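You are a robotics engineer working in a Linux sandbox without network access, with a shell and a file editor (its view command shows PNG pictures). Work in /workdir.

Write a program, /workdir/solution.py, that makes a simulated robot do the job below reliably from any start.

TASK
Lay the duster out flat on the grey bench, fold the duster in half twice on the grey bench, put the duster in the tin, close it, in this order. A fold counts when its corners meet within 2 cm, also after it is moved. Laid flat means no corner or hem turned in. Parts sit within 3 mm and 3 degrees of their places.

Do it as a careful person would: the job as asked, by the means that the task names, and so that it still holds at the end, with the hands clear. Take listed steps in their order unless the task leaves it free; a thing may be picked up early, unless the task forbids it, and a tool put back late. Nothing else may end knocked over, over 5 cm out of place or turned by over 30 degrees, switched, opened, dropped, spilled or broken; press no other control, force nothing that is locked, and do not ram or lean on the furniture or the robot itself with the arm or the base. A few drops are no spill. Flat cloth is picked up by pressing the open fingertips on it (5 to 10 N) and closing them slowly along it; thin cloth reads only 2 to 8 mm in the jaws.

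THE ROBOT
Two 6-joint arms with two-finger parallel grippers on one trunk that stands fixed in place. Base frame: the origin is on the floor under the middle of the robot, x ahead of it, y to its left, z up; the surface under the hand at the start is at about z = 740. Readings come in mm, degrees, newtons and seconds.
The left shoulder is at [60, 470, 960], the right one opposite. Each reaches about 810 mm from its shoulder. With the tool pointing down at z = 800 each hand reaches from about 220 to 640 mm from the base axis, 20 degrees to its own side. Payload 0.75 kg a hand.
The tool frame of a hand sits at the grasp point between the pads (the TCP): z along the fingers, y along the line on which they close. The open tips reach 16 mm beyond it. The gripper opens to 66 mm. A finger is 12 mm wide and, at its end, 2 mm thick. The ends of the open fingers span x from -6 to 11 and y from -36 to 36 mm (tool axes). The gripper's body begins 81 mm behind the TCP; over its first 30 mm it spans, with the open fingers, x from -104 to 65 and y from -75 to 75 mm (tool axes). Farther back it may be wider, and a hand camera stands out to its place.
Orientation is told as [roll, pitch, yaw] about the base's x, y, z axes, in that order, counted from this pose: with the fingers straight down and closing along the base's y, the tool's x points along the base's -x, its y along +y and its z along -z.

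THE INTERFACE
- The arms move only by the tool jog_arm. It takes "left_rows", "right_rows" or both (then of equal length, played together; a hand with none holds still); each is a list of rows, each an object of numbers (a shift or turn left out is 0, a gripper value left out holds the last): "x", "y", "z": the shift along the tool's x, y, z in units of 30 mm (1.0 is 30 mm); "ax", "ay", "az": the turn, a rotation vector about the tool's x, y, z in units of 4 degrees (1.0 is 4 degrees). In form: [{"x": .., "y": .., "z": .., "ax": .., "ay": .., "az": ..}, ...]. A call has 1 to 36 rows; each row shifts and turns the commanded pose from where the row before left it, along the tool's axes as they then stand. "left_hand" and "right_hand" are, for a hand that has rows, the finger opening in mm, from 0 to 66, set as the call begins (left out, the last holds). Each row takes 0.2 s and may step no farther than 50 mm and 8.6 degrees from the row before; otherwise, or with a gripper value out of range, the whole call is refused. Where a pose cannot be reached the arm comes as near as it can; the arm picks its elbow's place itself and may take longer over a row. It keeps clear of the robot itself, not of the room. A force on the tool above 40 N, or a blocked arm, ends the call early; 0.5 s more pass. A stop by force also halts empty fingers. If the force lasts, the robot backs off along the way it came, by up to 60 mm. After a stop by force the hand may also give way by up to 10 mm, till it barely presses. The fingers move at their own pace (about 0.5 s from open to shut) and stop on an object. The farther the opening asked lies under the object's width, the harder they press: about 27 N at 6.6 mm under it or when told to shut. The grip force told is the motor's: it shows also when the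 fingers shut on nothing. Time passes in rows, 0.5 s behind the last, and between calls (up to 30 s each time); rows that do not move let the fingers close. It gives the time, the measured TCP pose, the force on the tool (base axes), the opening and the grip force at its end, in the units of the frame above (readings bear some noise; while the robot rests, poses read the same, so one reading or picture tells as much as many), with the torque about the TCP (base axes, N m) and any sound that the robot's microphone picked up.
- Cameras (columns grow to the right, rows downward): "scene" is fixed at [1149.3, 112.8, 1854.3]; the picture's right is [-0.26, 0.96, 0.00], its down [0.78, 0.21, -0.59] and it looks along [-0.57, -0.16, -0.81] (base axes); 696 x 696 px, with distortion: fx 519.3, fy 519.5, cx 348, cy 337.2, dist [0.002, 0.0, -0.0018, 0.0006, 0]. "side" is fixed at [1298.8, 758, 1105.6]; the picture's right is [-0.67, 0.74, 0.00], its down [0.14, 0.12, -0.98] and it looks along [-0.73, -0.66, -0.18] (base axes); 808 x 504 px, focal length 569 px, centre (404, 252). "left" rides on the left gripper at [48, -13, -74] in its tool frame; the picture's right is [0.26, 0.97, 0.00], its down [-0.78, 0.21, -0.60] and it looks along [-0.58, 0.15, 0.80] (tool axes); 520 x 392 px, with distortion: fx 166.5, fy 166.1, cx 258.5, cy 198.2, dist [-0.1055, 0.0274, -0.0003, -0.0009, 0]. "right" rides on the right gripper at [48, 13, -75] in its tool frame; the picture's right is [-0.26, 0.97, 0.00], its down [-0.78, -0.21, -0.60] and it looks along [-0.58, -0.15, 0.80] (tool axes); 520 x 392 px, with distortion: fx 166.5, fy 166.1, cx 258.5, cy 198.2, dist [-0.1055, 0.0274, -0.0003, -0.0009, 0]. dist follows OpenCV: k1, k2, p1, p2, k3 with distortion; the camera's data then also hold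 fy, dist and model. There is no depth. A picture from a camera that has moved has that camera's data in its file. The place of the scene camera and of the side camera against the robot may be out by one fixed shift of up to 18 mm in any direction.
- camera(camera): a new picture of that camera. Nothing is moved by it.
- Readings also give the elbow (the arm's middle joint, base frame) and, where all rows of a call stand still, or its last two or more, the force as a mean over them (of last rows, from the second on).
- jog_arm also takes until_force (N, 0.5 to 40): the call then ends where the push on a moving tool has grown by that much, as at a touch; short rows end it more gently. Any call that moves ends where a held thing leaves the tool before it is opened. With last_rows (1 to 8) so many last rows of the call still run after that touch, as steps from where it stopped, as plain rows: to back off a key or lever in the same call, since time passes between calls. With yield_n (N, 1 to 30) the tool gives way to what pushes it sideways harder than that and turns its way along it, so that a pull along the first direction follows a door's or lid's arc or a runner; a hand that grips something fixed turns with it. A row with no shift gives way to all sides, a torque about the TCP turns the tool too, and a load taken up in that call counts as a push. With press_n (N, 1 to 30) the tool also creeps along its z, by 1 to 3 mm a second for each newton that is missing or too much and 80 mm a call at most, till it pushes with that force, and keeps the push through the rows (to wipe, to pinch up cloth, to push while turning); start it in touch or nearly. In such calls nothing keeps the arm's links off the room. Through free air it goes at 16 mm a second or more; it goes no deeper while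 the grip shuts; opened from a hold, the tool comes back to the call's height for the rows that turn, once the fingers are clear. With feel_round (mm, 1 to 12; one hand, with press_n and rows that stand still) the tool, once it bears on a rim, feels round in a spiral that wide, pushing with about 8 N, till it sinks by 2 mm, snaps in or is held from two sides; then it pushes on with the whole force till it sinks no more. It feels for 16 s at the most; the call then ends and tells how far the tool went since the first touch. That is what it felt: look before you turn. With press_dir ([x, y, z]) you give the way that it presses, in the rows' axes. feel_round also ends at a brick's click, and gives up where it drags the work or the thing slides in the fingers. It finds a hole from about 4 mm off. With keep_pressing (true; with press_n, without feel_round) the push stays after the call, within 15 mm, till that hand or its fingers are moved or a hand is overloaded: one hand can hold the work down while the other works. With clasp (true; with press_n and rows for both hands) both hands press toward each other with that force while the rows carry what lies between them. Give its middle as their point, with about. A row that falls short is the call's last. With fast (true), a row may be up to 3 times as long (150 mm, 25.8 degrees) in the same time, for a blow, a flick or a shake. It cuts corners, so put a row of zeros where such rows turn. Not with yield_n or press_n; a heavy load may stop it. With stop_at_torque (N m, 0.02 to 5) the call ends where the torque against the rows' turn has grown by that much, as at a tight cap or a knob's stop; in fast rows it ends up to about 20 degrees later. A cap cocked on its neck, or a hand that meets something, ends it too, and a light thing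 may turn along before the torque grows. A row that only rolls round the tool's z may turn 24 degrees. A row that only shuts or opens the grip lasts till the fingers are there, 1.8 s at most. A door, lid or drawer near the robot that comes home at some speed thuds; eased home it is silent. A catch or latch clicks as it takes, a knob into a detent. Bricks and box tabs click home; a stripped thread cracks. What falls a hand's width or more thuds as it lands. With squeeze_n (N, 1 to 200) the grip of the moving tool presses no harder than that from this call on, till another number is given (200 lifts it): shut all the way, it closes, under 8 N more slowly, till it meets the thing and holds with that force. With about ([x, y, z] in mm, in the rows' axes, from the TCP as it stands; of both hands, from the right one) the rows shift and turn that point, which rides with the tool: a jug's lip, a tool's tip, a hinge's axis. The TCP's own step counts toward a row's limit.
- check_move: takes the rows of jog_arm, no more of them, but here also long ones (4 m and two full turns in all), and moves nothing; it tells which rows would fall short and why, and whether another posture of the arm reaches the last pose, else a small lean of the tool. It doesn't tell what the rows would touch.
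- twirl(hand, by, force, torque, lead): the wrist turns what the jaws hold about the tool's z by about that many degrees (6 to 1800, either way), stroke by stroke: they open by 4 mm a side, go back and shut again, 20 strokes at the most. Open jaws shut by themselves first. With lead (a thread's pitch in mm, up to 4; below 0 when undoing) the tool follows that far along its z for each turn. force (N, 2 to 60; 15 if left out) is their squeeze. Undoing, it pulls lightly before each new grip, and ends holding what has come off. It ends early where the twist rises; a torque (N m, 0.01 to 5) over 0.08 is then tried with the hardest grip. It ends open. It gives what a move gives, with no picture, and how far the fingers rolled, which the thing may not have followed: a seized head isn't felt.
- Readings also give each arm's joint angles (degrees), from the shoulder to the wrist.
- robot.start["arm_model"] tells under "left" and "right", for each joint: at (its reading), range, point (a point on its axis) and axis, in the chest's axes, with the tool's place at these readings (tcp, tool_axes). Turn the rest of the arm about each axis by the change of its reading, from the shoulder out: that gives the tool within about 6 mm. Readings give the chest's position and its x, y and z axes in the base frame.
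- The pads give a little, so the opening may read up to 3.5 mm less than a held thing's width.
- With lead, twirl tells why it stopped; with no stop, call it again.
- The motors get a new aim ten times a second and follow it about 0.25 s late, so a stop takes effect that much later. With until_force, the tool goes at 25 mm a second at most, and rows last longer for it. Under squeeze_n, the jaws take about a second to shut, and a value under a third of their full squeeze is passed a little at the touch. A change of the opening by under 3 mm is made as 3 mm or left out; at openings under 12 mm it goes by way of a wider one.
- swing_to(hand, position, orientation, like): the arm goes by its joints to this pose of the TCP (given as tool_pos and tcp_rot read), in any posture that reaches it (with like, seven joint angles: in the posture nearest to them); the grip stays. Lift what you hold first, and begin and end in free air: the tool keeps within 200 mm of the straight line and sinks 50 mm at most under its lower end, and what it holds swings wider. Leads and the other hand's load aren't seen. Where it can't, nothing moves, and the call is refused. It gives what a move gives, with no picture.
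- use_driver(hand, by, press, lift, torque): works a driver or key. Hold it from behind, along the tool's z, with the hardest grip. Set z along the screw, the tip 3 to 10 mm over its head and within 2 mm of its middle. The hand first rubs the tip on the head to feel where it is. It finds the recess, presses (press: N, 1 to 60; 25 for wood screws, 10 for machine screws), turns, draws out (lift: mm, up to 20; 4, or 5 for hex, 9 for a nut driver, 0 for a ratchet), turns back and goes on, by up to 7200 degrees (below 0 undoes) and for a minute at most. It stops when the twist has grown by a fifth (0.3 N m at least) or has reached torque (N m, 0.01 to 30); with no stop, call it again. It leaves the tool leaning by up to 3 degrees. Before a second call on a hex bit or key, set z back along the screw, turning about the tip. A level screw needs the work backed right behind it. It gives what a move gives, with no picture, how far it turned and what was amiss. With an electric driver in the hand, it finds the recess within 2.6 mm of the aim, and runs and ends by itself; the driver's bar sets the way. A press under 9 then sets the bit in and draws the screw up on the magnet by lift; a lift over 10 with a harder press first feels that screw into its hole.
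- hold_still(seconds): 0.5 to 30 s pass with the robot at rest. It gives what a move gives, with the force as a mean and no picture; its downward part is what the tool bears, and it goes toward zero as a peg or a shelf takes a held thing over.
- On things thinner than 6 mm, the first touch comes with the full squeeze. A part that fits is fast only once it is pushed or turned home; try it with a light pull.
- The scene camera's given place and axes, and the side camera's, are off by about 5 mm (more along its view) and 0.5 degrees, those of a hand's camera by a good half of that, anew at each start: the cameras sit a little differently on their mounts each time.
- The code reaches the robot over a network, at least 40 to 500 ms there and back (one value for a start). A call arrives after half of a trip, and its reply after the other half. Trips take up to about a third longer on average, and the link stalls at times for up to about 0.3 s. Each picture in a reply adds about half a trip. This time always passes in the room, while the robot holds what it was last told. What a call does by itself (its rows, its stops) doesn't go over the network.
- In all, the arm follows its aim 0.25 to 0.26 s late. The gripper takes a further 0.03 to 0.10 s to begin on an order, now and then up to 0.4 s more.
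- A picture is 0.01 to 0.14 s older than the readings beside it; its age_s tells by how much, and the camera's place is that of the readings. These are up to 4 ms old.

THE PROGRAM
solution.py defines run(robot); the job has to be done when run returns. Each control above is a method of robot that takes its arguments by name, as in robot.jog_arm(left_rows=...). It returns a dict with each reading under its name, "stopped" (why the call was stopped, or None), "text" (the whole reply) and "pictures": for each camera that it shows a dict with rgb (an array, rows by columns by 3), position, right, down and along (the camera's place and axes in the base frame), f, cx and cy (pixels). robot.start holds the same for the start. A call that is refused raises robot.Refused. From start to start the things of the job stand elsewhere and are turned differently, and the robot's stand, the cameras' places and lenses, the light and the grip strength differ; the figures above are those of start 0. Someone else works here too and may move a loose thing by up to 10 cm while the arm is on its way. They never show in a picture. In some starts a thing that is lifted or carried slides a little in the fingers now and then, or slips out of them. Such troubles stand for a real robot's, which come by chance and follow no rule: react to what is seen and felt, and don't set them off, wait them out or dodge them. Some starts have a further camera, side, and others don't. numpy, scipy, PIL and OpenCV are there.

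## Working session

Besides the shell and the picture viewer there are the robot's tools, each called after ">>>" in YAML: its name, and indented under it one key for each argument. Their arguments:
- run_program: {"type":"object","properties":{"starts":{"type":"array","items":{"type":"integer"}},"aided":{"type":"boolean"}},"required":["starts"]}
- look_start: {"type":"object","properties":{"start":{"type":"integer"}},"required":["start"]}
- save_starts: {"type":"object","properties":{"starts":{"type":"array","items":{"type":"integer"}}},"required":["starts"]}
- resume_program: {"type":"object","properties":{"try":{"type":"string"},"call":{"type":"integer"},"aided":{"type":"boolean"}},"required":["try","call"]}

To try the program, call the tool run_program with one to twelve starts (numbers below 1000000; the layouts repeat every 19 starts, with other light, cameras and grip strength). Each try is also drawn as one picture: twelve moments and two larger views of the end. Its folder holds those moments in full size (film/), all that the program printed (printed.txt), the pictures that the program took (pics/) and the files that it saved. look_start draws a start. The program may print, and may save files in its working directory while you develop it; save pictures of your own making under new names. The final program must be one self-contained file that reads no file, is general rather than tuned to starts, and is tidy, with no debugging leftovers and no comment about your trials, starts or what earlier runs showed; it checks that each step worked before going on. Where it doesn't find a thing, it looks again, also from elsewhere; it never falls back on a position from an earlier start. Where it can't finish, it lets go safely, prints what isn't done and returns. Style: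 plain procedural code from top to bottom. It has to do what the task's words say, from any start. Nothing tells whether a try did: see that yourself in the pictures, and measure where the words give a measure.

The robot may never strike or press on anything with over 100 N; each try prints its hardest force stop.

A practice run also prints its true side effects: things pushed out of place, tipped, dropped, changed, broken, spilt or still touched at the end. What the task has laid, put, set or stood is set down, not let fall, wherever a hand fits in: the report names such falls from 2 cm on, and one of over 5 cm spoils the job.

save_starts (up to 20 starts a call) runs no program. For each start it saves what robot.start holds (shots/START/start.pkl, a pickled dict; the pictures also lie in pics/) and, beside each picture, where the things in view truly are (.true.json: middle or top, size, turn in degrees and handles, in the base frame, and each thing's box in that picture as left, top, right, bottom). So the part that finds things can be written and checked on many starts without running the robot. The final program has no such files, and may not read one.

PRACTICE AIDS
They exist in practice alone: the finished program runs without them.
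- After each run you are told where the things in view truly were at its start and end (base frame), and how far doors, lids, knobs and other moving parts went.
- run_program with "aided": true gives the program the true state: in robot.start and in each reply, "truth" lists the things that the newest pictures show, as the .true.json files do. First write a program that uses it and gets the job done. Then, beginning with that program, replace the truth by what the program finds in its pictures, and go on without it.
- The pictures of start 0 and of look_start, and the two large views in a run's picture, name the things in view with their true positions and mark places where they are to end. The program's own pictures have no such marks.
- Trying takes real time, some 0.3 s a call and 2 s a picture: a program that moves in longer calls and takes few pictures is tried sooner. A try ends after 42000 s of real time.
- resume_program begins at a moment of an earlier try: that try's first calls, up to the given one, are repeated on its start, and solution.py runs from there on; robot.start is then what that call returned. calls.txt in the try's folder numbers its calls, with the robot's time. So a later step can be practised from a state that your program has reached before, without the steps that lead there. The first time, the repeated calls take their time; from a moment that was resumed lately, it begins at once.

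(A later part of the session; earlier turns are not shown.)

```bash
cd /workdir; sed -n 960,1400p solution.py
```

```text
def set_down(hands):
    """Lowers what the hands hold to the bench, lets go and draws them up."""
    holding = [hand for hand in hands if holds(hand) and aim_of(hand)[0][2] > BENCH_Z + 20]
    if holding:
        move({hand: within_reach(hand, (above(aim_of(hand)[0], 12.0), aim_of(hand)[1])) for hand in holding}, 16.0)
    let_go(hands)


def see_corner(view, corner):
    """The corner as a hand's own camera shows it, or None where it is not there."""
    outline, light = footprint(view, corner.place - 130, corner.place + 130)
    if outline is None:
        return None
    near = [other for other in find_corners(outline, light, view.place)
            if norm(other.place - corner.place) < 25 and light[other.index] > 0.45]
    if near:
        return min(near, key=lambda other: norm(other.place - corner.place) - 3 * other.merit).place
    nearest = outline[np.linalg.norm(outline - corner.place, axis=1).argmin()]
    return nearest if norm(nearest - corner.place) < 60 else None


def hanging_path(hand, places, yaw, middle):
    """Poses near that yaw, all turned alike, for carrying cloth through the places with the hand on its own side of y = middle."""
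    inward = math.copysign(1.0, -SIDE[hand] * toward(yaw)[1])
    ways = [(lean + 1.5 * abs(swing) + 2 * abs(roll), swing, lean, roll) for lean in (0.0, 10.0, 20.0, 30.0, 40.0)
            for swing in (0.0, 18.0, -18.0, 36.0, -36.0) for roll in (0.0, 15.0)]
    for _, swing, lean, roll in sorted(ways):
        poses = [(place, turn([0, -roll, 0]) @ grip_axes(yaw + swing, inward * lean)) for place in places]
        aside = SIDE[hand] * (balls(poses[0])[:, 1] - middle) - HAND_BALLS[:, 3]
        if aside.min() > APART / 2 and all(has_room(hand, pose, ()) for pose in poses):
            return poses
    return None


def hanging_paths(points, y, apart, yaws):
    """For both hands, so far apart along y, the poses at the points (x, height); or None."""
    paths = {hand: hanging_path(hand, [above((x, y + SIDE[hand] * apart / 2), height) for x, height in points], yaws[hand], y)
             for hand in HANDS}
    return None if None in paths.values() else paths


def stretch(most):
    """Draws the hands apart till the cloth between them is just taut. Gives how far apart they are."""
    pulls = []
    while all(map(holds, HANDS)) and aim_of("left")[0][1] - aim_of("right")[0][1] < most:
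        goals = {hand: shifted(aim_of(hand), [0.0, SIDE[hand] * 4.0, 0.0]) for hand in HANDS}
        if move(goals, 2.0, touching=True):
            break
        pulls.append((S.arm["right"].force[1] - S.arm["left"].force[1]) / 2)
        if pulls[-1] > (min(pulls[:-1]) + 2.5 if pulls[:-1] else 8.5):
            break
    apart = pose_of("left")[0][1] - pose_of("right")[0][1] - 6.0
    return apart


def trail_down(paths, quick):
    """Carries hanging cloth along the paths, down to the bench. The hands pass so many poses before the last
    quickly and from rest, so that the lower hem lands pointing back and is not tucked under."""
    move({hand: path[:-1 - quick] + [path[-2 - quick]] * min(2 * quick, 5) for hand, path in paths.items()}, 16.0)
    if quick:
        move({hand: path[-1 - quick:-1] for hand, path in paths.items()}, 140.0, fast=True)
    move({hand: path[-1] for hand, path in paths.items()}, 9.0)


# ---------------------------------------------------------------- laying the duster flat

PLEAT = 46.0                            # how far from the held hem the pleat is raised
FLAT_WITHIN = 13.0                      # a corner or hem that is turned in takes more than this off the square
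SWOOP = ((0.0, 235.0), (0.0, 188.0), (0.55, 152.0), (0.82, 92.0), (0.93, 64.0), (1.0, 36.0), (0.94, 3.0))  # share of the way, height


def free_middle(y):
    """The y nearest to this one at which the open duster has room between the tin and the lid."""
    right = square_corners(S.things["tin"], TIN_HALF)[:, 1].max()
    left = square_corners(S.things["lid"], LID_HALF)[:, 1].min()
    spare = max(0.0, (left - right - DUSTER) / 2 - 50)
    return float(np.clip(y, (left + right) / 2 - spare, (left + right) / 2 + spare))


def hold_choices(hand, corner, way, body):
    """Ways to pinch a corner whose hem runs to the other hand (way 1: anticlockwise), such that the hand can then
    turn the cloth's body toward the heading body. A flap stays outside the jaws, by which the pleat is later drawn out."""
    angle, choices = float(np.clip(corner.angle, 40.0, 100.0)), []
    side_hem = heading(corner.inward) + way * angle / 2
    swing = wrap(body - side_hem)
    for skew in (0.0, angle / 4, angle / 2):
        closing = side_hem - way * skew
        on_hem = corner.place + toward(side_hem - way * angle) * (13.0 - skew / 6) / toward(angle)[1]
        place = on_hem + toward(closing) * PLEAT
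        choices += [SimpleNamespace(cost=cost + skew / 50 + abs(swing) / 150, corner=corner, yaw=yaw + swing,
                                    pose=(above(place, 0.0), grip_axes(yaw, lean)))
                    for cost, yaw, lean in pinch_choices(hand, place, closing) if -165 < SIDE[hand] * (yaw + swing) < 100]
    return sorted(choices, key=lambda choice: choice.cost)


def pair_worth(first, second, between_them):
    """What it is worth to lift the duster by two corners with so much outline between them:
    most where they are likely to share a hem, and more the farther apart they lie."""
    apart, real = norm(second.place - first.place), expit([first.merit, second.merit])
    share_hem = expit(0.8 * np.log(real).sum() - 0.06 * max(0.0, between_them - DUSTER - 5)
                      - 0.16 * max(0.0, apart - DUSTER) + 0.014 * apart - 1.7)
    return 6.0 * share_hem + real.sum() + min(apart, 280.0) / 80


def choose_pair(outline, corners, tried):
    """The best two corners that both hands can pinch: (heading of the cloth's body, a hold for each hand), or None.
    It shuns a heading taken the last three times, and two corners that have just failed to open the cloth."""
    pairs, known = [], {}
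    for first, second in itertools.permutations(corners, 2):
        between_them = (second.index - first.index) % len(outline)
        if norm(second.place - first.place) > 90 and between_them < 0.55 * len(outline):
            for hands, body in ((HANDS, 0.0), (HANDS[::-1], 180.0)):
                slant = abs(wrap(heading(across(second.place - first.place)) - body))
                if slant < 115:
                    shunned = tried[-3:] == [body] * 3 or first.stale and second.stale
                    cost = slant / 120 + 3.0 * shunned - pair_worth(first, second, between_them)
                    pairs.append((cost, body, hands, (first, second)))
    best = np.inf, None
    for cost, body, hands, ends in sorted(pairs, key=lambda pair: pair[0]):
        if cost + 0.3 > best[0]:
            break
        keys = [(hand, corner.index, body) for hand, corner in zip(hands, ends)]
        for key, corner, way in zip(keys, ends, (1, -1)):
            if key not in known:
                known[key] = hold_choices(key[0], corner, way, body)
        for a, b in itertools.product(known[keys[0]], known[keys[1]]):
            total = cost + (a.cost + b.cost) / 2
            if total < best[0] and min(hand_gap(shifted(a.pose, rise * UP), b.pose) for rise in (-25, 0, 25)) > APART + 4:
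                best = total, (body, dict(zip(hands, (a, b))))
    return best[1]


def pinch_corners(grips):
    """Looks at the corners from just above and pinches them. Tells whether both hands hold cloth."""
    move({hand: shifted(grip.pose, 110 * UP) for hand, grip in grips.items()}, 40.0, {hand: OPEN for hand in grips})
    poses = {}
    for hand, grip in grips.items():
        place = see_corner(look(hand), grip.corner)
        if place is None:
            return False
        poses[hand] = shifted(grip.pose, np.r_[place - grip.corner.place, 0.0])
    return hand_gap(*poses.values()) > APART - 4 and pinch(poses, within=6.0)


def hanging_length():
    """How far the cloth hangs down from the hands, as the scene camera shows it."""
    view, left, right = look("scene"), pose_of("left")[0], pose_of("right")[0]
    drop, share = np.meshgrid(np.arange(0.0, 240.0, 2.0), np.linspace(-0.2, 1.2, 150), indexing="ij")
    sheet = right + share[..., None] * (left - right) - drop[..., None] * UP
    shows = is_purple(sample(view.image, project(view, sheet))).sum(1) > 4
    return drop[shows, 0].max() if shows.any() else DUSTER


def lay_paths(way, y, apart, yaws, length):
    """For each hand the poses with which cloth that hangs so long is trailed down along x, as far as the arms allow; or None."""
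    edge, scale = max(bench_limits()[0][0], 220.0), np.clip((length - 24.0) / (SWOOP[1][1] - 36.0), 0.35, 1.0)
    heights = [min(height, 36.0 + scale * (height - 36.0)) for _, height in SWOOP]
    for short in (0.0, 15.0, 30.0, 50.0, 75.0, 105.0):
        first, last = (230.0 + short / 3, 465.0 - short / 2) if way > 0 else (edge + 305.0 - short, edge + 85.0 - short / 3)
        paths = hanging_paths(list(zip((first + share * (last - first) for share, _ in SWOOP), heights)), y, apart, yaws)
        if paths is not None:
            return paths
    return None


def unpinch(way):
    """Lets go of the pleats, sets the front fingertips on the flap and draws it on till the pleats are out."""
    still(HANDS, 2, {hand: 30.0 for hand in HANDS})
    poses = {}
    for hand in HANDS:
        place, axes = aim_of(hand)
        ahead = unit(axes[:, 1] * [1, 1, 0]) * np.sign(way * axes[0, 1])
        dip = 7.0 + math.degrees(math.asin(axes[2, 1])) * np.sign(way * axes[0, 1])
        poses[hand] = turned((above(pose_of(hand)[0] - 22.0 * ahead - [0.0, 18.0 * SIDE[hand], 0.0], 6.0), axes), np.cross(UP, ahead) * dip)
    for _ in range(8):
        if hand_gap(*poses.values()) < APART:
            poses = {hand: tilted(pose, 90.0 * SIDE[hand], 2.0) for hand, pose in poses.items()}
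    move({hand: [within_reach(hand, shifted(pose, rise * UP)) for rise in (10.0, 10.0, 0.0)] for hand, pose in poses.items()},
         6.0, {hand: OPEN for hand in HANDS}, touching=True)
    still(HANDS, 4, **pressing(HANDS, 4.0))
    move({hand: within_reach(hand, shifted(aim_of(hand), [way * 52.0, SIDE[hand] * 5.0, 0.0])) for hand in HANDS}, 9.0,
         touching=True, **pressing(HANDS, 4.0))
    move({hand: raised(hand, 60.0) for hand in HANDS}, 15.0)


def swing_round(ends):
    """Lifts the hands and takes them round each other to these poses, no farther apart than they are.
    Tells whether they have room for it."""
    starts = {hand: raised(hand, 90.0) for hand in HANDS}
    halves = {hand: between(starts[hand], ends[hand], 0.5) for hand in HANDS}
    wide, narrow = ((poses["left"][0] - poses["right"][0]) * [1, 1, 0] for poses in (starts, halves))
    outward = unit(narrow) * (norm(wide) - norm(narrow)) / 2
    paths = {hand: [starts[hand], within_reach(hand, shifted(halves[hand], SIDE[hand] * outward)), ends[hand]] for hand in HANDS}
    gaps = [hand_gap(*(between(*path[k:k + 2], share) for path in paths.values())) for k in (0, 1) for share in (0.3, 0.6, 1.0)]
    return min(gaps) > 0 and not move(paths, 24.0)


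def spread(body, grips):
    """With a corner in each hand: lifts the duster, draws its hem taut and lays it down, trailing behind the hands.
    They set off so quickly that the lower hem lands pointing back. Tells whether it could."""
    way, y, yaws = -toward(body)[0], free_middle(0.0), {hand: grips[hand].yaw for hand in HANDS}
    apart = norm((pose_of("left")[0] - pose_of("right")[0])[:2])
    hang = hanging_paths([(370.0 - 70.0 * way, 245.0)], y, apart, yaws)
    if hang is None or not swing_round({hand: hang[hand][0] for hand in HANDS}):
        return False
    apart, length = stretch(330.0), hanging_length()
    paths = lay_paths(way, y, apart, yaws, length)
    if paths is None:
        return False
    trail_down(paths, 4)
    unpinch(way)
    return True


def touch_choices(hand, places):
    """The tool axes with which the shut fingertips reach all these places on the bench: (cost, a pose for each place)."""
    out, choices = heading(np.mean(places, 0) - S.arm[hand].points[1][:2]), []
    for lean, swing in itertools.product((0.0, 12.0, -12.0, 24.0, -24.0, 34.0), (0.0, 40.0, -40.0)):
        poses = [(above(place, 0.0), grip_axes(out + swing * SIDE[hand], lean)) for place in places]
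        if all(has_room(hand, shifted(pose, rise * UP)) for pose in poses for rise in (0.0, 60.0)):
            choices.append((abs(lean) + abs(swing) / 8, poses))
    return choices


def pull_apart(tips, goals, inset, slant):
    """Strokes a fingertip down on each of two opposite corners, slanting from within, and slides the corners to their goals.
    Tells whether the hands have room for it."""
    choices, shifts, ways_up = [], {}, {}
    for hand, i in zip(HANDS, np.argsort(-tips[:, 1])):
        inward = unit(tips[1 - i] - tips[i])
        shifts[hand], ways_up[hand] = np.r_[goals[i] - tips[i], 0.0], np.r_[slant * inward, 1.0]
        choices.append(touch_choices(hand, tips[i] + inset * inward + [np.zeros(2), 35 * slant * inward, goals[i] - tips[i]]))
    pairs = [(a + b, left[0], right[0]) for (a, left), (b, right) in itertools.product(*choices) if min(map(hand_gap, left, right)) > APART]
    if not pairs:
        return False
    poses = dict(zip(HANDS, min(pairs, key=lambda pair: pair[0])[1:]))
    move({hand: shifted(pose, 35 * ways_up[hand] + 25 * UP) for hand, pose in poses.items()}, 40.0, {hand: 0.0 for hand in HANDS})
    touch_down(poses, 4.0, ways_up=ways_up)
    move({hand: shifted(aim_of(hand), shifts[hand]) for hand in HANDS}, 6.0, touching=True, **pressing(HANDS, 4.0))
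    move({hand: raised(hand, 60.0) for hand in HANDS}, 15.0)
    return True


def pull_diagonal(outline, turn_number):
    """Draws two opposite corners of the duster out to those of a square. Tells whether the hands could reach any."""
    tips = np.array([sharpened(outline, tip) for tip in tips_of(outline)])
    square = square_through(tips)
    square += np.clip([np.clip(square[0], 375.0, 440.0) - square[0], free_middle(0.0) - square[1], -wrap(square[2], 90.0)],
                      [-45.0, -15.0, -10.0], [45.0, 15.0, 10.0])
    goals = square_corners(square, DUSTER / 2)
    first = int(np.prod(tips[0] - tips[2]) > 0) ^ turn_number % 2
    return any(pull_apart(tips[k::2], goals[k::2], 11.0, 1.0) for k in (first, 1 - first))


def is_flat(outline, within):
    """Whether the outline is the duster's full square, lying where both hands can fold it."""
    (box, stray), tips = box_round(outline), tips_of(outline)
    shortest = np.linalg.norm(tips - np.roll(tips, 1, 0), axis=1).min()
    return (is_sized(box, DUSTER, DUSTER, within) and stray < within and shortest > DUSTER - 8 - within
            and first_fold_holds(box) is not None)


def lies_open(outline, corners):
    """Whether the duster is spread so far that drawing its corners apart may flatten it."""
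    likely = np.array([corner.place for corner in corners if corner.merit > -2.5]).reshape(-1, 2)
    all_show = all((np.linalg.norm(likely - tip, axis=1) < 15).any() for tip in tips_of(outline))
    return area_of(outline) > (0.54 if all_show else 0.68) * DUSTER**2


def smooth():
    """Looks at the duster and, where it lies open, draws its diagonals out in turn for as long as it gains by that.
    Gives its outline and corners as last seen."""
    outline, corners = see_duster()
    areas, gaining = [area_of(outline)], lies_open(outline, corners)
    while gaining and not is_flat(outline, min(6.5 + 1.5 * len(areas), FLAT_WITHIN)) and pull_diagonal(outline, len(areas)):
        outline, corners = see_duster()
        areas.append(area_of(outline))
        gaining = len(areas) < 3 or len(areas) < 8 and max(areas[-2:]) > 1.02 * max(areas[:-2])
    return outline, corners


def inner_places(outline):
    """Points well inside the outline, those farthest from its edge first."""
    points = outline[::12]
    points = np.vstack([points + share * (outline.mean(0) - points) for share in (0.3, 0.6, 1.0)])
    depths = np.array([cv2.pointPolygonTest(outline.astype(np.float32), tuple(map(float, p)), True) for p in points])
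    return points[np.argsort(-depths)[:max(1, (depths > 15).sum())]]


def single_hold(outline, corners):
    """A hand and its pose for pinching the duster: at a corner if it can be, else anywhere, also in the tin."""
    spots = [(corner.place + 28 * corner.inward, [heading(corner.inward) + skew for skew in (0, 30, -30)]) for corner in corners]
    spots += [(place, [0.0, 90.0, 45.0, 135.0]) for place in inner_places(outline)]
    for place, closings in spots:
        hands = HANDS if place[1] > 0 else HANDS[::-1]
        if outside_square(S.things["tin"], TIN_INSIDE - 48, place) == 0:
            for yaw in S.things["tin"][2] + 90.0 * np.arange(4):
                pose = above(place, TIN_FLOOR), grip_axes(yaw)
                if has_room("right", pose, ()) and has_room("right", shifted(pose, 110 * UP), ()):
                    return "right", pose
        for hand in hands:
            choices = [choice for closing in closings for choice in pinch_choices(hand, place, closing)]
            if choices:
                return hand, (above(place, 0.0), grip_axes(*min(choices)[1:]))
    raise Trouble("the duster lies out of reach")


def drag_out(outline, corners):
    """Lifts the duster with one hand till it hangs and trails it down along the middle of the bench."""
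    hand, pose = single_hold(outline, corners)
    move({hand: shifted(pose, 100 * UP)}, 40.0, {hand: OPEN})
    if pinch({hand: pose}):
        y, yaw = free_middle(0.0), -50.0 * SIDE[hand]
        path = [within_reach(hand, (above((x, y + SIDE[hand] * side), height), grip_axes(yaw, 20.0)))
                for x, side, height in ((250, -20, 280), (280, -10, 240), (470, 50, 40), (510, 60, 12))]
        move({hand: [raised(hand, 130.0), raised(hand, 260.0)] + path}, 20.0)
    set_down([hand])


def lay_flat(tail):
    """Works on the duster till it lies as a full square within both hands' reach. Gives its rectangle.
    Tail points to the side on which its free corners are likely to lie."""
    doubtful, tried, failures = [], [], 0
    while S.reply["time"] < PATIENCE:
        try:
            outline, corners = smooth()
            if is_flat(outline, FLAT_WITHIN):
                return box_round(outline)[0]
            bunched = area_of(outline) < 0.62 * DUSTER**2
            for corner in corners:
                trailing = 0 < (outline @ tail).max() - corner.place @ tail + 5 < 25 * norm(tail)
                doubts = sum(norm(corner.place - place) < 50 for place in doubtful)
                corner.merit += 2.0 * (trailing and bunched) - doubts + S.chance.normal(0.0, 0.3)
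                corner.stale = bunched and doubts > 0
            corners = sorted(corners, key=lambda corner: -corner.merit)[:7]
            pair = choose_pair(outline, corners, tried) if failures < 3 else None
            if pair is None:
                doubtful, tail, failures = [], np.zeros(2), 0
                drag_out(outline, corners)
                continue
            doubtful, failures = doubtful + [hold.corner.place for hold in pair[1].values()] * 2, failures + 1
            if pinch_corners(pair[1]) and spread(*pair):
                tail, tried, failures = toward(pair[0]), tried + [pair[0]], 0
                doubtful = [aim_of(hand)[0][:2] - 40 * tail for hand in HANDS]
                continue
        except OutOfReach:
            pass
        set_down(HANDS)
    raise Trouble("the duster will not lie flat")


# ---------------------------------------------------------------- folding

HALF = DUSTER / 2
FIRST_LAY = ((-135, 135, 0.4), (-135, 114, 0.5), (-55, 82, 0.8), (-22, 44, 1.0), (0, 11, 1.0))  # advance, height, share of tilt
OVER_EDGE = ((-45, 145, 0.3), (-45, 70, 0.5), (30, 62, 0.8), (110, 55, 1.0))
SECOND_LAY = ((-50, 55, 1.0), (-20, 32, 1.0), (0, 11, 1.0))
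LEAVE = ((-14, 23, 1.0), (30, 27, 1.0), (32, 90, 0.7))
FOLD_TILT, PACKET_TILT, SCOOP_TILT = 30.0, 40.0, 58.0
RIDGE = ((11, 5), (-1, 42), (-19, 52), (-29, 26), (64, 16), (22, 18))   # advance and height, from the pinch on the crease
BITE = 2.0                              # how far within the crease the fingertips are set down


def lay_poses(pose, way, tilt, steps):
    """The poses with which a hand lays a hanging fold down toward the heading way; pose is upright, where it ends."""
    return [tilted((above(pose[0][:2] + advance * toward(way), height), pose[1]), way, share * tilt)
            for advance, height, share in steps]


def lay_down(paths, quick):
    """Carries the folded edge through the paths' poses and leaves it by the last three. Tells whether it was held all the way."""
    trail_down({hand: path[:-3] for hand, path in paths.items()}, quick)
    held = all(map(holds, paths))
    move({hand: path[-3] for hand, path in paths.items()}, 7.0, {hand: 44.0 for hand in paths})
    move({hand: path[-2:] for hand, path in paths.items()}, 12.0)
    return held


def first_fold_path(pose, start, end):
    """From a pinch on the duster's middle line: up, round to where the lay begins, down and away."""
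    turning = [shifted(carried(pose, start, start + share * (end - [-135.0, 0.0, 0.0] - start)), height * UP)
               for share, height in ((0.0, 55.0), (0.2, 115.0), (0.6, 135.0))]
    turning[2] = tilted(turning[2], end[2], 0.3 * FOLD_TILT)
    return turning + lay_poses(carried(pose, start, end), end[2], FOLD_TILT, FIRST_LAY + LEAVE)


def first_fold_holds(box):
    """Poses for both hands at the ends of the duster's middle line, with where the line is and where it is to go."""
    start = np.r_[box[:2], box[2] + 180.0]
    for y in (40.0, 10.0, -20.0):
        end, choices = np.array([352.0, free_middle(y), 180.0]), {}
        for hand in HANDS:
            place = box[:2] + SIDE[hand] * (HALF - 11) * toward(box[2] + 90)
            poses = [(cost, (above(place, 0.0), grip_axes(yaw, lean))) for cost, yaw, lean in pinch_choices(hand, place, box[2])]
            choices[hand] = [(cost, pose) for cost, pose in poses
                             if all(has_room(hand, step) for step in first_fold_path(pose, start, end))]
        pairs = [(a + b, left, right) for a, left in choices["left"] for b, right in choices["right"] if hand_gap(left, right) > APART]
        if pairs:
            return dict(zip(HANDS, min(pairs, key=lambda pair: pair[0])[1:])), start, end
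    return None


def see_strip():
    """The rectangle of the duster folded once, or None where it does not lie so."""
    strip, stray = box_round(see_duster()[0])
    return strip if is_sized(strip, HALF + 5, DUSTER - 8, 16.0) and stray < 28.0 else None


def fold_once(box):
    """Lifts the flat duster by its middle line, so that it hangs double, and lays it down. Gives the strip or None."""
    poses, start, end = first_fold_holds(box)
    move({hand: shifted(poses[hand], 110 * UP) for hand in HANDS}, 40.0, {hand: OPEN for hand in HANDS})
    for hand in HANDS:
        found = see_box(look(hand), box)
        if found is None:
            return None
        poses[hand] = carried(poses[hand], box, found)
    if not pinch(poses, 9.0, 1, 6.0):
        let_go(HANDS)
        return None
    held = lay_down({hand: [within_reach(hand, pose) for pose in first_fold_path(poses[hand], start, end)] for hand in HANDS}, 2)
    return see_strip() if held else None


def under_edge(xy, height, into, tilt, yaw):
    """The pose of the open hand, tilted to point toward the heading into, whose lower fingertip is at xy."""
    axes = tilted((None, grip_axes(yaw)), into + 180.0, tilt)[1]
    return above(xy, height) + (OPEN / 2 + 1) * axes[:, 1] * np.sign(axes[2, 1]), axes


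def second_fold_path(end):
    """The left hand's poses for letting the second fold hang beside the bench, trailing it over the left edge,
    which combs its corners straight, and leaving it at end."""
    edge = above((end[0], bench_limits()[1][1]), 0.0), grip_axes(0.0)
    return (lay_poses(edge, -90.0, PACKET_TILT, OVER_EDGE)
            + lay_poses((above(end, 0.0), grip_axes(end[2] - 90)), end[2] + 180, PACKET_TILT, SECOND_LAY + LEAVE))


def packet_place():
    """Where the left hand can lay the second fold so that the right can take it up: (x, y, heading from fold to hems)."""
```

```bash
cd /workdir; sed -n 1400,1800p solution.py
```

```text
    """Where the left hand can lay the second fold so that the right can take it up: (x, y, heading from fold to hems)."""
    nearest = max(295.0, bench_limits()[0][0] + 72)
    for dx, y, into in itertools.product((0.0, -15.0, 15.0), (135.0, 150.0, 115.0, 175.0), (98.0, 90.0, 108.0)):
        end = np.array([nearest + dx, y, into])
        taking = [under_edge(end[:2] + depth * toward(into), 0.0, into, SCOOP_TILT, into - 90) for depth in (-65.0, 20.0)]
        if all(has_room("left", pose, ()) for pose in second_fold_path(end)) and all(has_room("right", pose) for pose in taking):
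            return end
    raise OutOfReach("there is no room for the second fold")


def outline_at_hand(view, height):
    """The duster's outline, where nothing hides it, as seen from the hand's fingertips: (ahead, to the left)."""
    middle, ahead = (view.tcp + view.tool @ TIP)[:2], unit(-view.tool[:2, 0])
    outline, light = footprint(view, middle - 160, middle + 160, height)
    return np.zeros((0, 2)) if outline is None else (outline[light > 0.45] - middle) @ np.array([ahead, across(ahead)]).T


def halves_match(view):
    """Whether the strip's two ends lie like mirror images on either side of the jaws."""
    local = outline_at_hand(view, 3.0)
    ends = [local[(abs(local[:, 0] + 18) < 28) & (side * local[:, 1] > 45)] for side in (1, -1)]
    if min(map(len, ends)) < 25:
        return False
    left, right = (np.polyval(np.polyfit(*end.T, 1), [-50.0, 50.0]) for end in ends)
    return abs(left + right).max() < 22 and abs(np.diff(left - right)[0]) < 45


def depth_on_crease(view):
    """How far within the crease the fingertips stand, or None where it does not show."""
    local = outline_at_hand(view, 1.5)
    edge = local[(abs(local[:, 0]) < 16) & (abs(local[:, 1]) < 50), 0]
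    return -float(np.median(edge)) if len(edge) > 20 else None


def pinch_crease(strip):
    """Pinches the strip in the middle of its crease. Both layers move together only if the fingertips straddle
    its very edge; they land from within, in case it stands up. Gives the pose at the pinch, or None."""
    hand = "left"
    move({hand: (above(strip[:2] - 30 * toward(strip[2]), 120.0), grip_axes(strip[2]))}, 40.0, {hand: OPEN})
    strip = see_box(look(hand), strip)
    if strip is None or not is_sized(strip, HALF - 3, DUSTER - 6, 12.0):
        return None
    inward = np.r_[toward(strip[2]), 0.0]
    aim = pose = above(strip, 0.0) - (strip[3] / 2 - BITE) * inward, grip_axes(strip[2])
    for _ in range(4):
        touch_down({hand: aim}, 8.0, {hand: SPAN}, 5.0, {hand: 0.3 * inward + UP})
        level([hand], 8.0)
        still([hand], 3, **pressing([hand], 4.0))
        found = depth_on_crease(look(hand))
        if found is None or abs(found - BITE) < 2.0:
            break
        aim = shifted(aim, 0.8 * (BITE - found) * inward)
        move({hand: raised(hand, 25.0)}, 15.0)
    gather([hand], 4.0, GENTLE)
    return pose


def nip(hand, station, hold):
    """Opens the jaws, slides them along the standing ridge to this pose and closes them to the opening hold."""
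    still([hand], 2, {hand: 36.0})
    move({hand: station}, 12.0)
    settle({hand: station})
    still([hand], 3, {hand: hold})


def grip_ridge(strip):
    """Takes a deeper hold on the pinched crease, and lifts and draws the strip till a ridge stands right across its middle.
    The jaws then slide along the ridge, so that it cannot topple, crease its far end and shut on its middle.
    Tells whether they hold all its layers evenly."""
    hand, pose = "left", pinch_crease(strip)
    if pose is None:
        return False
    inward = unit(-pose[1][:2, 0])
    path = [shifted(pose, np.r_[advance * inward, height]) for advance, height in RIDGE]
    nip(hand, path[0], 0.0)
    if not holds(hand):
        return False
    move({hand: [(place, aim_of(hand)[1]) for place, _ in path[1:-2]]}, 10.0)
    for station, hold in zip(path[-2:], (0.0, GENTLE)):
        if not holds(hand):
            return False
        nip(hand, station, hold)
    return FOUR_LAYERS[0] < S.arm[hand].gap < FOUR_LAYERS[1] and halves_match(look(hand))


def straighten_strip():
    """Draws the two ends of the crease apart. Gives the strip or None."""
    tips = tips_of(see_duster()[0])
    ends = tips[np.argsort(tips[:, 0])[:2]] + [7.0, 0.0]
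    middle = np.array([max(ends[:, 0].mean(), 325.0), ends[:, 1].mean()])
    goals = middle + np.outer([1.0, -1.0], (HALF + 3) * unit(ends[0] - ends[1]))
    return see_strip() if pull_apart(ends, goals, 18.0, 0.2) else None


def look_down(hand, xy, yaw):
    """A picture from the hand's camera, taken from straight over xy."""
    pose = within_reach(hand, (above(xy + 22 * toward(yaw), 160.0), grip_axes(yaw)))
    move({hand: [raised(hand, max(0.0, BENCH_Z + 100 - aim_of(hand)[0][2])), pose]}, 35.0, {hand: OPEN})
    return look(hand)


def is_packet(outline):
    """Whether the outline, seen from above, is that of the duster folded twice: a full square of half its side.
    Corners that miss each other add half of that to its sides."""
    sides = np.array(cv2.minAreaRect(outline.astype(np.float32))[1])
    return sides.min() > 116 and 2 * norm(np.maximum(sides - HALF, 0)) < 18 and area_of(outline) > 0.905 * np.prod(sides)


def see_packet(into):
    """The rectangle of the duster folded twice, or None where it does not lie so."""
    middle = see_duster()[0].mean(0)
    outline = footprint(look_down("left", middle, into - 90), middle - 200, middle + 200, 3.0)[0]
    return box_round(outline, into)[0] if outline is not None and is_packet(outline) else None


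def fold_again(strip):
    """Takes the strip by a ridge across its middle and lays it down doubled. Gives the packet or None."""
    hand = "left"
    for attempt in range(4):
        strip = straighten_strip() if attempt else strip
        if strip is None:
            break
        clear_lid()
        end = packet_place()
        if grip_ridge(strip):
            move({hand: raised(hand, 125.0)}, 16.0, {hand: 0.0})
            return see_packet(end[2]) if holds(hand) and lay_down({hand: second_fold_path(end)}, 0) else None
        let_go([hand])
    return None


# ---------------------------------------------------------------- into the tin

OVER_RIM = ((-50, 160, 0.3), (-140, 155, 0.5), (-140, 128, 0.7), (-90, 112, 0.8), (-45, 75, 1.0), (-15, 45, 1.0),
            (0, 28, 1.0), (0, 30, 1.0), (22, 48, 1.0), (25, 110, 0.8))
TIN_TILT = 35.0


def way_in(packet):
    """The heading along which the right hand slides under the packet; leaning the other way, it would meet the deck."""
    return max(packet[2], 90.0)


def pin_pose(packet):
    """A pose in which the left hand's fingertips hold the packet down and leave room for the right hand."""
    into = way_in(packet)
    scooping = under_edge(packet[:2] - (packet[3] / 2 - 30) * toward(into), 0.0, into, SCOOP_TILT, into - 90)
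    for tilt, way, yaw in itertools.product((18.0, 10.0, 0.0), (0.0, -40.0, -70.0), (-90.0, -120.0, -60.0)):
        pose = tilted((above(packet[:2] + 30 * toward(into), 0.0), grip_axes(into + yaw)), into + way, tilt)
        if hand_gap(pose, scooping) > 0 and all(has_room("left", shifted(pose, rise * UP)) for rise in (-10.0, 70.0)):
            return pose
    raise OutOfReach("the left hand cannot pin the packet")


def scoop(packet):
    """The left hand pins the packet while the right slides a finger under its folded edge and shuts.
    Tells whether the right hand holds it."""
    into, inward, pin = way_in(packet), toward(way_in(packet)), pin_pose(packet)
    lookout = under_edge(packet[:2] - (packet[3] / 2 + 40) * inward, 70.0, into, 45.0, into - 90)
    move({"left": shifted(pin, 70 * UP), "right": within_reach("right", lookout)}, 40.0, {"left": 0.0, "right": OPEN})
    packet = see_box(look("right"), packet)
    if packet is None:
        return False
    edge = packet[:2] - packet[3] / 2 * toward(packet[2])
    touch_down({"left": pin}, 4.0)
    still(["left"], 2, keep_pressing=True, **pressing(["left"], 4.0))
    touch_down({"right": under_edge(edge - 15 * inward, 0.0, into, SCOOP_TILT, into - 90)}, 2.0)
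    move({"right": shifted(aim_of("right"), np.r_[45 * inward, 0.0])}, 5.0, touching=True, **pressing(["right"], 2.0))
    still(["right"], 3, {"right": 0.0})
    move({"left": [raised("left", 70.0), parked("left")]}, 30.0, {"left": 0.0})
    if not holds("right"):
        still(["right"], 3, {"right": OPEN})
        move({"right": shifted(aim_of("right"), np.r_[-45 * inward, 25.0])}, 10.0)
    return holds("right")


def lift_packet(packet):
    """Scoops the packet up, looking again where that fails, and lets it hang. Tells whether the right hand holds it."""
    for _ in range(3):
        into = way_in(packet)
        if scoop(packet):
            grip = above(aim_of("right")[0], 0.0), grip_axes(into - 90)
            move({"right": within_reach("right", lay_poses(grip, into + 180, TIN_TILT, [(70, 140, 1.0)])[0])}, 14.0)
            return holds("right")
        packet = see_packet(into)
        if packet is None:
            break
    return False


def tin_path():
    """The right hand's poses for trailing the packet over the tin's rim and leaving it inside."""
    tin = S.things["tin"]
    for into in sorted(tin[2] + 90.0 * np.arange(4), key=lambda into: abs(wrap(into - 105.0))):
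        path = lay_poses((above(tin[:2] - 22 * toward(into), 0.0), grip_axes(into - 90)), into + 180, TIN_TILT, OVER_RIM)
        if all(has_room("right", pose, ()) for pose in path):
            return path
    raise Trouble("the right hand cannot reach into the tin")


def lies_in_tin():
    """Looks into the tin from above. Tells whether the packet, which the walls mirror dimly, lies on its floor, still square."""
    view = look_down("right", S.things["tin"][:2], heading(-aim_of("right")[1][:, 0]))
    S.things["tin"] = tin = fit_thing("tin", S.things["tin"], view, loose=True)[0]
    outline = footprint(view, tin[:2] - 200, tin[:2] + 200, TIN_FLOOR + 4, dimmest=0.62)[0]
    if outline is None:
        return False
    return is_packet(outline) and outside_square(tin, TIN_INSIDE + 5, outline).max() == 0


def put_in_tin(packet):
    """Carries the folded duster into the tin. Tells whether it lies there as it should."""
    locate("tin")
    if not lift_packet(packet):
        return False
    for _ in range(4):
        move({"right": tin_path()[0]}, 18.0)
        if see_closely("right", "tin") is not None:
            break
        move({"right": parked("right")}, 18.0)
        locate("tin")
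    return holds("right") and lay_down({"right": tin_path()[1:]}, 0) and lies_in_tin()


# ---------------------------------------------------------------- the lid

KNOB_HOLD = 14.0                        # the fingertips' height over the lid's underside when they hold its knob
SEATED = 39.5                           # how much higher the lid lies on the tin than on the bench


def holds_knob(hand):
    return 20 < S.arm[hand].gap < 36


def knob_hold(hand, goal, lift, goal_lift):
    """A pose on the lid's knob from which the hand can carry the lid to the goal, and by how much it is then turned."""
    lid, choices = S.things["lid"], []
    for lean in (0.0, 10.0, 20.0, 30.0):
        for yaw in lid[2] + 90.0 * np.arange(4):
            pose = above(lid, KNOB_HOLD + lift), grip_axes(yaw, lean)
            for spin in wrap(goal[2] - lid[2], 90.0) + np.array([0.0, 90.0, -90.0]):
                end = shifted(carried(pose, lid, np.r_[goal[:2], lid[2] + spin]), (goal_lift - lift) * UP)
                if all(has_room(hand, shifted(p, rise * UP), ()) for p in (pose, end) for rise in (0.0, 75.0)):
                    awkward = abs(wrap(yaw + 25 * SIDE[hand])) + abs(wrap(yaw + spin + 25 * SIDE[hand]))
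                    choices.append((awkward + abs(spin), pose, spin))
        if choices:
            return min(choices, key=lambda choice: choice[0])[1:]
    return None


def pick_lid(hand, goal, lift=0.0, goal_lift=0.0):
    """Grips the lid's knob. Gives the hand's pose, the lid's (x, y, yaw) and its turn on the way to the goal, or None."""
    for rise in (75.0, 45.0):
        hold = knob_hold(hand, goal, lift, goal_lift)
        if hold is None:
            return None
        clear = raised(hand, max(0.0, hold[0][0][2] + rise - aim_of(hand)[0][2]))
        move({hand: [clear, shifted(hold[0], rise * UP)]}, 40.0, {hand: OPEN})
    hold = None if see_closely(hand, "lid", lift) is None else knob_hold(hand, goal, lift, goal_lift)
    if hold is None or move({hand: [shifted(hold[0], 28 * UP), hold[0]]}, 10.0):
        return None
    settle({hand: hold[0]}, 1.5, 2)
    still([hand], 2, {hand: 0.0})
    if not holds_knob(hand):
        return None
    pose, lid = pose_of(hand), S.things["lid"]
    closing = unit(pose[1][:2, 1])
    lid[:2] += closing * ((pose[0][:2] - lid[:2]) @ closing)
    return pose, lid.copy(), hold[1]


def put_down(hand, pose):
    """Carries the lid across to over this pose of the hand, lowers it to the bench and lets go."""
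    if holds_knob(hand):
        move({hand: [(np.r_[pose[0][:2], aim_of(hand)[0][2]], pose[1]), shifted(pose, 6 * UP)]}, 25.0)
        move({hand: shifted(pose, -1.5 * UP)}, 3.0)
    let_go([hand])


def move_lid(hand, goal, lift=0.0):
    """Carries the lid, low over the bench, to a place on it. Tells whether it then lies there."""
    hold = pick_lid(hand, goal, lift)
    if hold:
        pose, lid, spin = hold
        move({hand: shifted(pose, 18 * UP)}, 25.0)
        put_down(hand, shifted(carried(pose, lid, np.r_[goal[:2], lid[2] + spin]), -lift * UP))
    else:
        let_go([hand])
    park()
    locate("lid")
    return norm((S.things["lid"] - goal)[:2]) < 25


def clear_lid():
    """Sets the lid aside, ahead and to the left, if it lies where the duster is to be spread or trailed."""
    for _ in range(5):
        if (square_corners(S.things["lid"], LID_HALF) > [400.0, 295.0]).all():
            return
        move_lid("left", np.array([520.0, min(425.0, bench_limits(95.0)[1][1]), 0.0]))
    raise Trouble("the lid could not be set aside")


def passing_place():
    """A place beside the tin where both hands reach the lid."""
    return np.array([340.0, max(10.0, square_corners(S.things["tin"], TIN_HALF)[:, 1].max() + 140), S.things["tin"][2]])


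def set_lid(hand, hold):
    """Carries the lid to just over the tin, sees how it hangs in the jaws and lowers it in line with the tin.
    Tells whether it was still held there."""
    (pose, lid, spin), tin = hold, S.things["tin"]
    goal = S.things["lid"] = np.r_[tin[:2], lid[2] + spin + wrap(tin[2] - lid[2] - spin, 90.0)]
    hover = shifted(carried(pose, lid, goal), (SEATED + 12) * UP)
    move({hand: [shifted(pose, 15 * UP), shifted(pose, (SEATED + 22) * UP), shifted(hover, 10 * UP), hover]}, 25.0)
    heights = see_closely(hand, "lid", SEATED + 12) if holds_knob(hand) else None
    if heights is None:
        return False
    end = shifted(carried(pose_of(hand), S.things["lid"], goal), -(12 + heights.mean()) * UP)
    settle({hand: shifted(end, 10 * UP)}, 0.7, 3)
    move({hand: shifted(end, 1 * UP)}, 3.0, touching=True)
    still([hand], 5, **pressing([hand], 4.0))
    return True


def put_lid_on():
    """Measures the tin from where the hand will let go of the lid, then fetches the lid and sets it on.
    Tells whether it is seated: level with the rim and no higher than it should be."""
    hand, lid, tin = "right", S.things["lid"], S.things["tin"]
    pose, spin = knob_hold(hand, tin, 0.0, SEATED)
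    lookout = shifted(carried(pose, lid, np.r_[tin[:2], lid[2] + spin]), (SEATED + 45) * UP)
    move({hand: [shifted(lookout, 30 * UP), lookout]}, 30.0, {hand: OPEN})
    rim = see_closely(hand, "tin")
    hold = None if rim is None else pick_lid(hand, S.things["tin"], 0.0, SEATED)
    tin = S.things["tin"]
    found, agree, _ = fit_thing("tin", tin, look("scene"))
    if not hold or agree < 8 or norm((found - tin)[:2]) > 12:
        let_go([hand])
        return False
    if not set_lid(hand, hold):
        put_down(hand, hold[0])
        return False
    still([hand], 2, {hand: OPEN})
    move({hand: [raised(hand, 45.0), lookout]}, 20.0)
    S.things["lid"] = tin.copy()
    top = see_closely(hand, "lid", SEATED)
    return top is not None and (top - rim).max() < 2.8


def close_tin():
    """Passes the lid from the left hand to the right and sets it on the tin; takes it off again if it does not sit."""
    for _ in range(12):
        park()
        locate("lid")
        if norm((S.things["lid"] - S.things["tin"])[:2]) < 130:
            locate("lid", SEATED)
            move_lid("right", passing_place(), SEATED + 3)
            continue
        locate("tin")
        if S.things["lid"][1] > passing_place()[1] + 40 or knob_hold("right", S.things["tin"], 0.0, SEATED) is None:
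            move_lid("left", passing_place())
        elif put_lid_on():
            return
    raise Trouble("the lid does not sit on the tin")


# ---------------------------------------------------------------- the job

def pack_duster():
    """Lays the duster flat, folds it twice and puts it in the tin; begins again where a step has gone wrong."""
    tail = np.zeros(2)
    while S.reply["time"] < PATIENCE:
        park()
        locate("tin")
        locate("lid")
        clear_lid()
        square, tail = lay_flat(tail), toward(0.0)
        try:
            strip = fold_once(square)
            packet = None if strip is None else fold_again(strip)
            if packet is not None and put_in_tin(packet):
                return
        except OutOfReach:
            pass
        set_down(HANDS)
    raise Trouble("the duster is not folded and in the tin")


def run(robot):
    begin(robot)
    left_to_do = "lay the duster flat, fold it twice, put it in the tin, close the tin"
    try:
        if not calibrate():
            park()
            calibrate()
        pack_duster()
        left_to_do = "close the tin"
        close_tin()
        park()
    except (Trouble, robot.Refused) as reason:
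        print(f"Stopped: {reason}. Not done: {left_to_do}.")
        set_down(HANDS)
```

```bash
cd /workdir; cat dev/ulib.py; echo ------; cat dev/t85.py; echo ------; cat dev/ed.py; echo -----; ls shots | tr '\n' ' '; echo; ls runs | tail -14; ls runs/059_start241 ; tail -60 runs/059_start241/calls.txt | cut -c1-200
```

```text
# offline look at unaided tries: rebuilds the calibration from the try's own pictures
exec(open('/workdir/dev/lib.py').read())
import os
def note(*a, **k): pass
def upic(f):
    j = json.load(open(f[:-4] + '.json')); j = j.get('camera', j) if isinstance(j.get('camera'), dict) else j
    return dict(j, rgb=np.array(Image.open(f).convert('RGB')), position=np.array(j['position']))
def ufiles(run):
    F = sorted(glob.glob(f'/workdir/runs/{run}/pics/*.png'), key=lambda f: int(f.split('/')[-1].split('_')[0]))
    F = [f for f in F if not f.split('/')[-1].startswith('000_')]
    C = [l.split() for l in open(f'/workdir/runs/{run}/calls.txt') if 'camera' in l]
    assert len(F) == len(C), (len(F), len(C))
    return [(int(c[0]), float(c[1]), f.split('_')[-1][:-4], f) for c, f in zip(C, F)]
def uview(x): return make_view(x[2], upic(x[3]))
def uload(run):
    F = ufiles(run); cache = f'/tmp/cal_{run}.pkl'
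    if os.path.exists(cache):
        vars(S).update(pickle.load(open(cache, 'rb'))); return F
    s = pickle.load(open(f'/workdir/shots/{run.split("start")[1]}/start.pkl', 'rb'))
    S.arm = {h: load_arm(h, s) for h in HANDS}; S.scene_error = np.zeros(6)
    views = [uview(F[0])] + [make_view(h, s['pictures'][h]) for h in HANDS]
    S.things = {'bench': find_bench(views[0])}
    hands = [x for x in F if x[2] != 'scene'][:12]; scenes = [x for x in F if x[0] < hands[0][0]]
    for name in ('lid', 'tin'):
        any(notice(name, uview(x)) for x in scenes[::-1])
    print(run, adjust(views + [uview(x) for x in hands]), S.things)
    pickle.dump(dict(vars(S)), open(cache, 'wb')); return F
------
exec(open('/workdir/dev/ulib.py').read())
F=uload('059_start241'); tin=S.things['tin'].copy(); L=[]
for x in F:
    if x[0]<205: continue
    v=uview(x)
    if x[2]=='scene':
        t=find_tin(v); l=find_lid(v)
        ft=None if t is None else fit_thing('tin',t,v)
        print(x[:3],'tin',t,ft and ft[:2],'| from true',fit_thing('tin',tin,v)[:2],'lid',l)
    else:
        print(x[:3],'tip',v.tcp+v.tool@TIP-[0,0,740],'tin',fit_thing('tin',tin,v,loose=True),'lid@',fit_thing('lid',tin,v,SEATED+12,loose=True),fit_thing('lid',tin,v,SEATED,loose=True))
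        L.append(label(cv2.resize(np.array(Image.open(x[3]).convert('RGB')),None,fx=.72,fy=.72),str(x[0])))
sheet(L,4)
------
def sub(f, a, b):
    f='/workdir/src/'+f; s=open(f).read(); assert s.count(a)==1,(f,a,s.count(a)); open(f,'w').write(s.replace(a,b))
def cut(f, a, b, new):
    f='/workdir/src/'+f; s=open(f).read(); i=s.index(a); j=s.index(b,i) if b else len(s); open(f,'w').write(s[:i]+new+s[j:])
-----
0 1 10 11 12 13 14 15 16 17 18 2 241 242 243 244 245 246 247 248 249 250 251 252 3 4 5 6 7 8 9 
058_start240
059_start241
059_start242
059_start243
059_start244
059_start245
059_start246
059_start247
059_start248
059_start249
059_start250
059_start251
059_start252
bad
calls.txt
film
film.png
pics
printed.txt
solution.py
282 403.3 s jog_arm
283 404.0 s jog_arm
284 405.4 s jog_arm
285 407.0 s jog_arm
286 408.2 s jog_arm
287 409.5 s jog_arm
288 409.6 s camera
289 411.5 s jog_arm
290 411.6 s camera
291 411.8 s camera
292 413.8 s jog_arm
293 414.9 s jog_arm
294 414.9 s camera
295 416.6 s jog_arm
296 417.8 s jog_arm
297 418.6 s jog_arm
298 422.6 s jog_arm
299 423.8 s jog_arm
300 424.9 s jog_arm
301 426.7 s jog_arm
302 429.5 s jog_arm
303 429.6 s camera
304 429.9 s camera
305 430.2 s camera
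306 432.6 s jog_arm
307 432.7 s camera
308 435.5 s jog_arm
309 436.6 s jog_arm
310 436.6 s camera
311 438.3 s jog_arm
312 439.7 s jog_arm
313 439.8 s camera
314 441.0 s jog_arm
315 442.8 s jog_arm
316 445.6 s jog_arm
317 445.7 s camera
318 446.0 s camera
319 448.7 s jog_arm
320 448.8 s camera
321 448.9 s camera
322 449.9 s jog_arm
323 451.7 s jog_arm
324 453.5 s jog_arm
325 453.6 s camera
326 453.9 s camera
327 456.5 s jog_arm
328 456.6 s camera
329 456.7 s camera
330 457.7 s jog_arm
331 459.5 s jog_arm
332 461.4 s jog_arm
333 461.5 s camera
334 461.8 s camera
335 464.4 s jog_arm
336 464.5 s camera
337 464.6 s camera
338 465.7 s jog_arm
339 467.5 s jog_arm
340 468.4 s jog_arm
341 470.3 s jog_arm
```

```bash
cd /workdir; cat dev/lib.py; ls dev; ls /tmp/*.pkl 2>/dev/null | head -40; grep -n "fit_thing\|see_closely\|notice(" src/*.py
```

```text
import glob, pickle, json, sys, time
from PIL import Image
for f in sorted(glob.glob('/workdir/src/*.py')): exec(compile(open(f).read(), f, 'exec'))
np.set_printoptions(precision=1, suppress=True, linewidth=200)
def load_start(st):
    s = pickle.load(open(f'/workdir/shots/{st}/start.pkl', 'rb'))
    S.arm = {h: load_arm(h, s) for h in HANDS}; S.scene_error = np.zeros(6)
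    T = {t['name']: t for t in json.load(open(f'/workdir/shots/{st}/pics/000_scene.true.json'))['things']}
    return s, {'bench': np.r_[T['grey bench']['top'][:2], 0.], 'lid': np.r_[T['blue lid']['centre'][:2], T['blue lid']['yaw']], 'tin': np.r_[T['tin']['centre'][:2], T['tin']['yaw']]}
def diff(a, b): return None if a is None else np.r_[a[:2]-b[:2], wrap(a[2]-b[2], 90)]
def u8(im): return (np.clip(im*190, 0, 255)).astype(np.uint8)
def sheet(L, cols, name='m'):
    h = max(i.shape[0] for i in L); w = max(i.shape[1] for i in L); out = np.zeros((h*math.ceil(len(L)/cols), w*cols, 3), np.uint8)
    for k, i in enumerate(L): out[k//cols*h:k//cols*h+i.shape[0], k%cols*w:k%cols*w+i.shape[1]] = i
    Image.fromarray(out).save(f'/workdir/pics/{name}.png')
def load_run(d):
    d = f'/workdir/runs/{d}'; log = pickle.load(open(d + '/log.pkl', 'rb'))
    files = sorted(f for f in glob.glob(d + '/pics/*.png') if not f.split('/')[-1].startswith('000_'))
    k = len(files) - sum(len(e[4]['pictures']) for e in log if e[0] == 'call')
    for e in log:
        if e[0] == 'call':
            for c, p in e[4]['pictures'].items():
                p['file'] = files[k] if 0 <= k < len(files) else None; k += 1
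    return log
def pic(e):
    c, p = next(iter(e[4]['pictures'].items())); return c, dict(p, rgb=np.array(Image.open(p['file']).convert('RGB')))
def view_of(e): return make_view(*pic(e))
def use(m): vars(S).update(m[3])
def label(im, t, y=14):
    im = np.ascontiguousarray(im); cv2.putText(im, t, (3, y), 0, 0.45, (255, 0, 0), 1); return im
def P(x,h):
    ax=Rotation.from_euler("xyz",x[4][h+"_tcp_rot"],degrees=True).as_matrix()@DOWN_POSE
    return pose_at(h,inverse(S.arm[h],np.array(x[4][h+'_tool_pos']),ax))
def trace(run,a,b,hands=HANDS):
    log=load_run(run); use([e for e in log if e[0]=='mark'][0])
    for e in log:
        if e[0]=='call' and a<=e[1]<=b:
            if e[2]=='camera':
                d=[t for t in e[4].get('truth') or [] if t['name']=='duster']
                print(e[1],'cam',e[3]['camera'],np.array(d[0]['own_corners']).astype(int).tolist() if d else '')
            else:
                print(e[1],f"{e[4]['time']:.0f}s",*[f"{h[0]} {P(e,h)[0]-[0,0,740]} yaw{heading(-P(e,h)[1][:,0]):.0f} z{P(e,h)[1][:2,2]*57} F{e[4][h+'_wrist_force'][2]:.0f} g{e[4][h+'_finger_gap']}" for h in hands], e[4]['stopped'] or '', [l for l in e[4]['text'].split('\n') if ':' not in l or 'row' in l] or '')
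base0.py
base1.py
blobs.py
brief.sh
build.sh
cache.py
cal.pkl
cal0.py
cal1.py
cal2.pkl
cal2.py
chain.py
chain2.py
close.py
cls.py
cls2.py
data.py
e1.py
e10.py
e2.py
e3.py
e4.py
e5.py
e6.py
e7.py
e8.py
e9.py
ed.py
f2.py
f3.py
flats.py
full.py
geo0.py
hangs.py
hooks.py
lays.py
lib.py
lids.py
mont.py
names.py
opens.pkl
opens2.pkl
pick.py
resume.py
says.py
sees.py
shots.py
smoke.py
solution_059.py
src_032
src_035
src_037
src_038
src_039
src_048
src_053
src_054
src_056
src_057
src_058
src_059
src_old
strip.py
t1.py
t10.py
t11.py
t12.py
t13.py
t14.py
t15.py
t16.py
t17.py
t18.py
t19.py
t2.py
t20.py
t21.py
t22.py
t23.py
t24.py
t25.py
t26.py
t27.py
t28.py
t29.py
t3.py
t30.py
t31.py
t32.py
t33.py
t4.py
t40.py
t41.py
t42.py
t43.py
t44.py
t5.py
t50.py
t54.py
t55.py
t56.py
t57.py
t58.py
t59.py
t6.py
t60.py
t61.py
t62.py
t7.py
t70.py
t71.py
t72.py
t73.py
t74.py
t75.py
t76.py
t77.py
t78.py
t79.py
t8.py
t80.py
t81.py
t82.py
t83.py
t84.py
t85.py
t86.py
t87.py
t88.py
t89.py
t9.py
t90.py
t91.py
tidy.py
ulib.py
v.py
x1.py
x2.py
/tmp/cal_059_start241.pkl
/tmp/cal_059_start242.pkl
/tmp/cal_059_start243.pkl
/tmp/cal_059_start244.pkl
/tmp/cal_059_start245.pkl
/tmp/cal_059_start246.pkl
/tmp/cal_059_start247.pkl
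/tmp/cal_059_start248.pkl
/tmp/cal_059_start249.pkl
/tmp/cal_059_start250.pkl
/tmp/cal_059_start251.pkl
/tmp/cal_059_start252.pkl
/tmp/out_059_start241.pkl
/tmp/out_059_start242.pkl
/tmp/out_059_start243.pkl
/tmp/out_059_start244.pkl
/tmp/out_059_start245.pkl
/tmp/out_059_start246.pkl
/tmp/out_059_start247.pkl
/tmp/out_059_start248.pkl
/tmp/out_059_start249.pkl
/tmp/out_059_start250.pkl
/tmp/out_059_start251.pkl
/tmp/out_059_start252.pkl
/tmp/rows.pkl
src/b_things.py:150:def fit_thing(name, thing, view, lift=0.0, loose=False):
src/c_motion.py:151:def notice(name, view, lift=0.0):
src/c_motion.py:155:        S.things[name] = fit_thing(name, found, view, lift)[0]
src/c_motion.py:160:    if not any(notice(name, view, lift) for view in survey()):
src/c_motion.py:164:def see_closely(hand, name, lift=0.0):
src/c_motion.py:167:    thing, agree, heights = fit_thing(name, S.things[name], look(hand), lift, loose=True)
src/d_cloth.py:162:            notice("tin", view)
src/d_cloth.py:163:            notice("lid", view)
src/g_fold.py:307:    S.things["tin"] = tin = fit_thing("tin", S.things["tin"], view, loose=True)[0]
src/g_fold.py:323:        if see_closely("right", "tin") is not None:
src/h_lid.py:37:    hold = None if see_closely(hand, "lid", lift) is None else knob_hold(hand, goal, lift, goal_lift)
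src/h_lid.py:94:    heights = see_closely(hand, "lid", SEATED + 12) if holds_knob(hand) else None
src/h_lid.py:113:    rim = see_closely(hand, "tin")
src/h_lid.py:116:    found, agree, _ = fit_thing("tin", tin, look("scene"))
src/h_lid.py:127:    top = see_closely(hand, "lid", SEATED)
```

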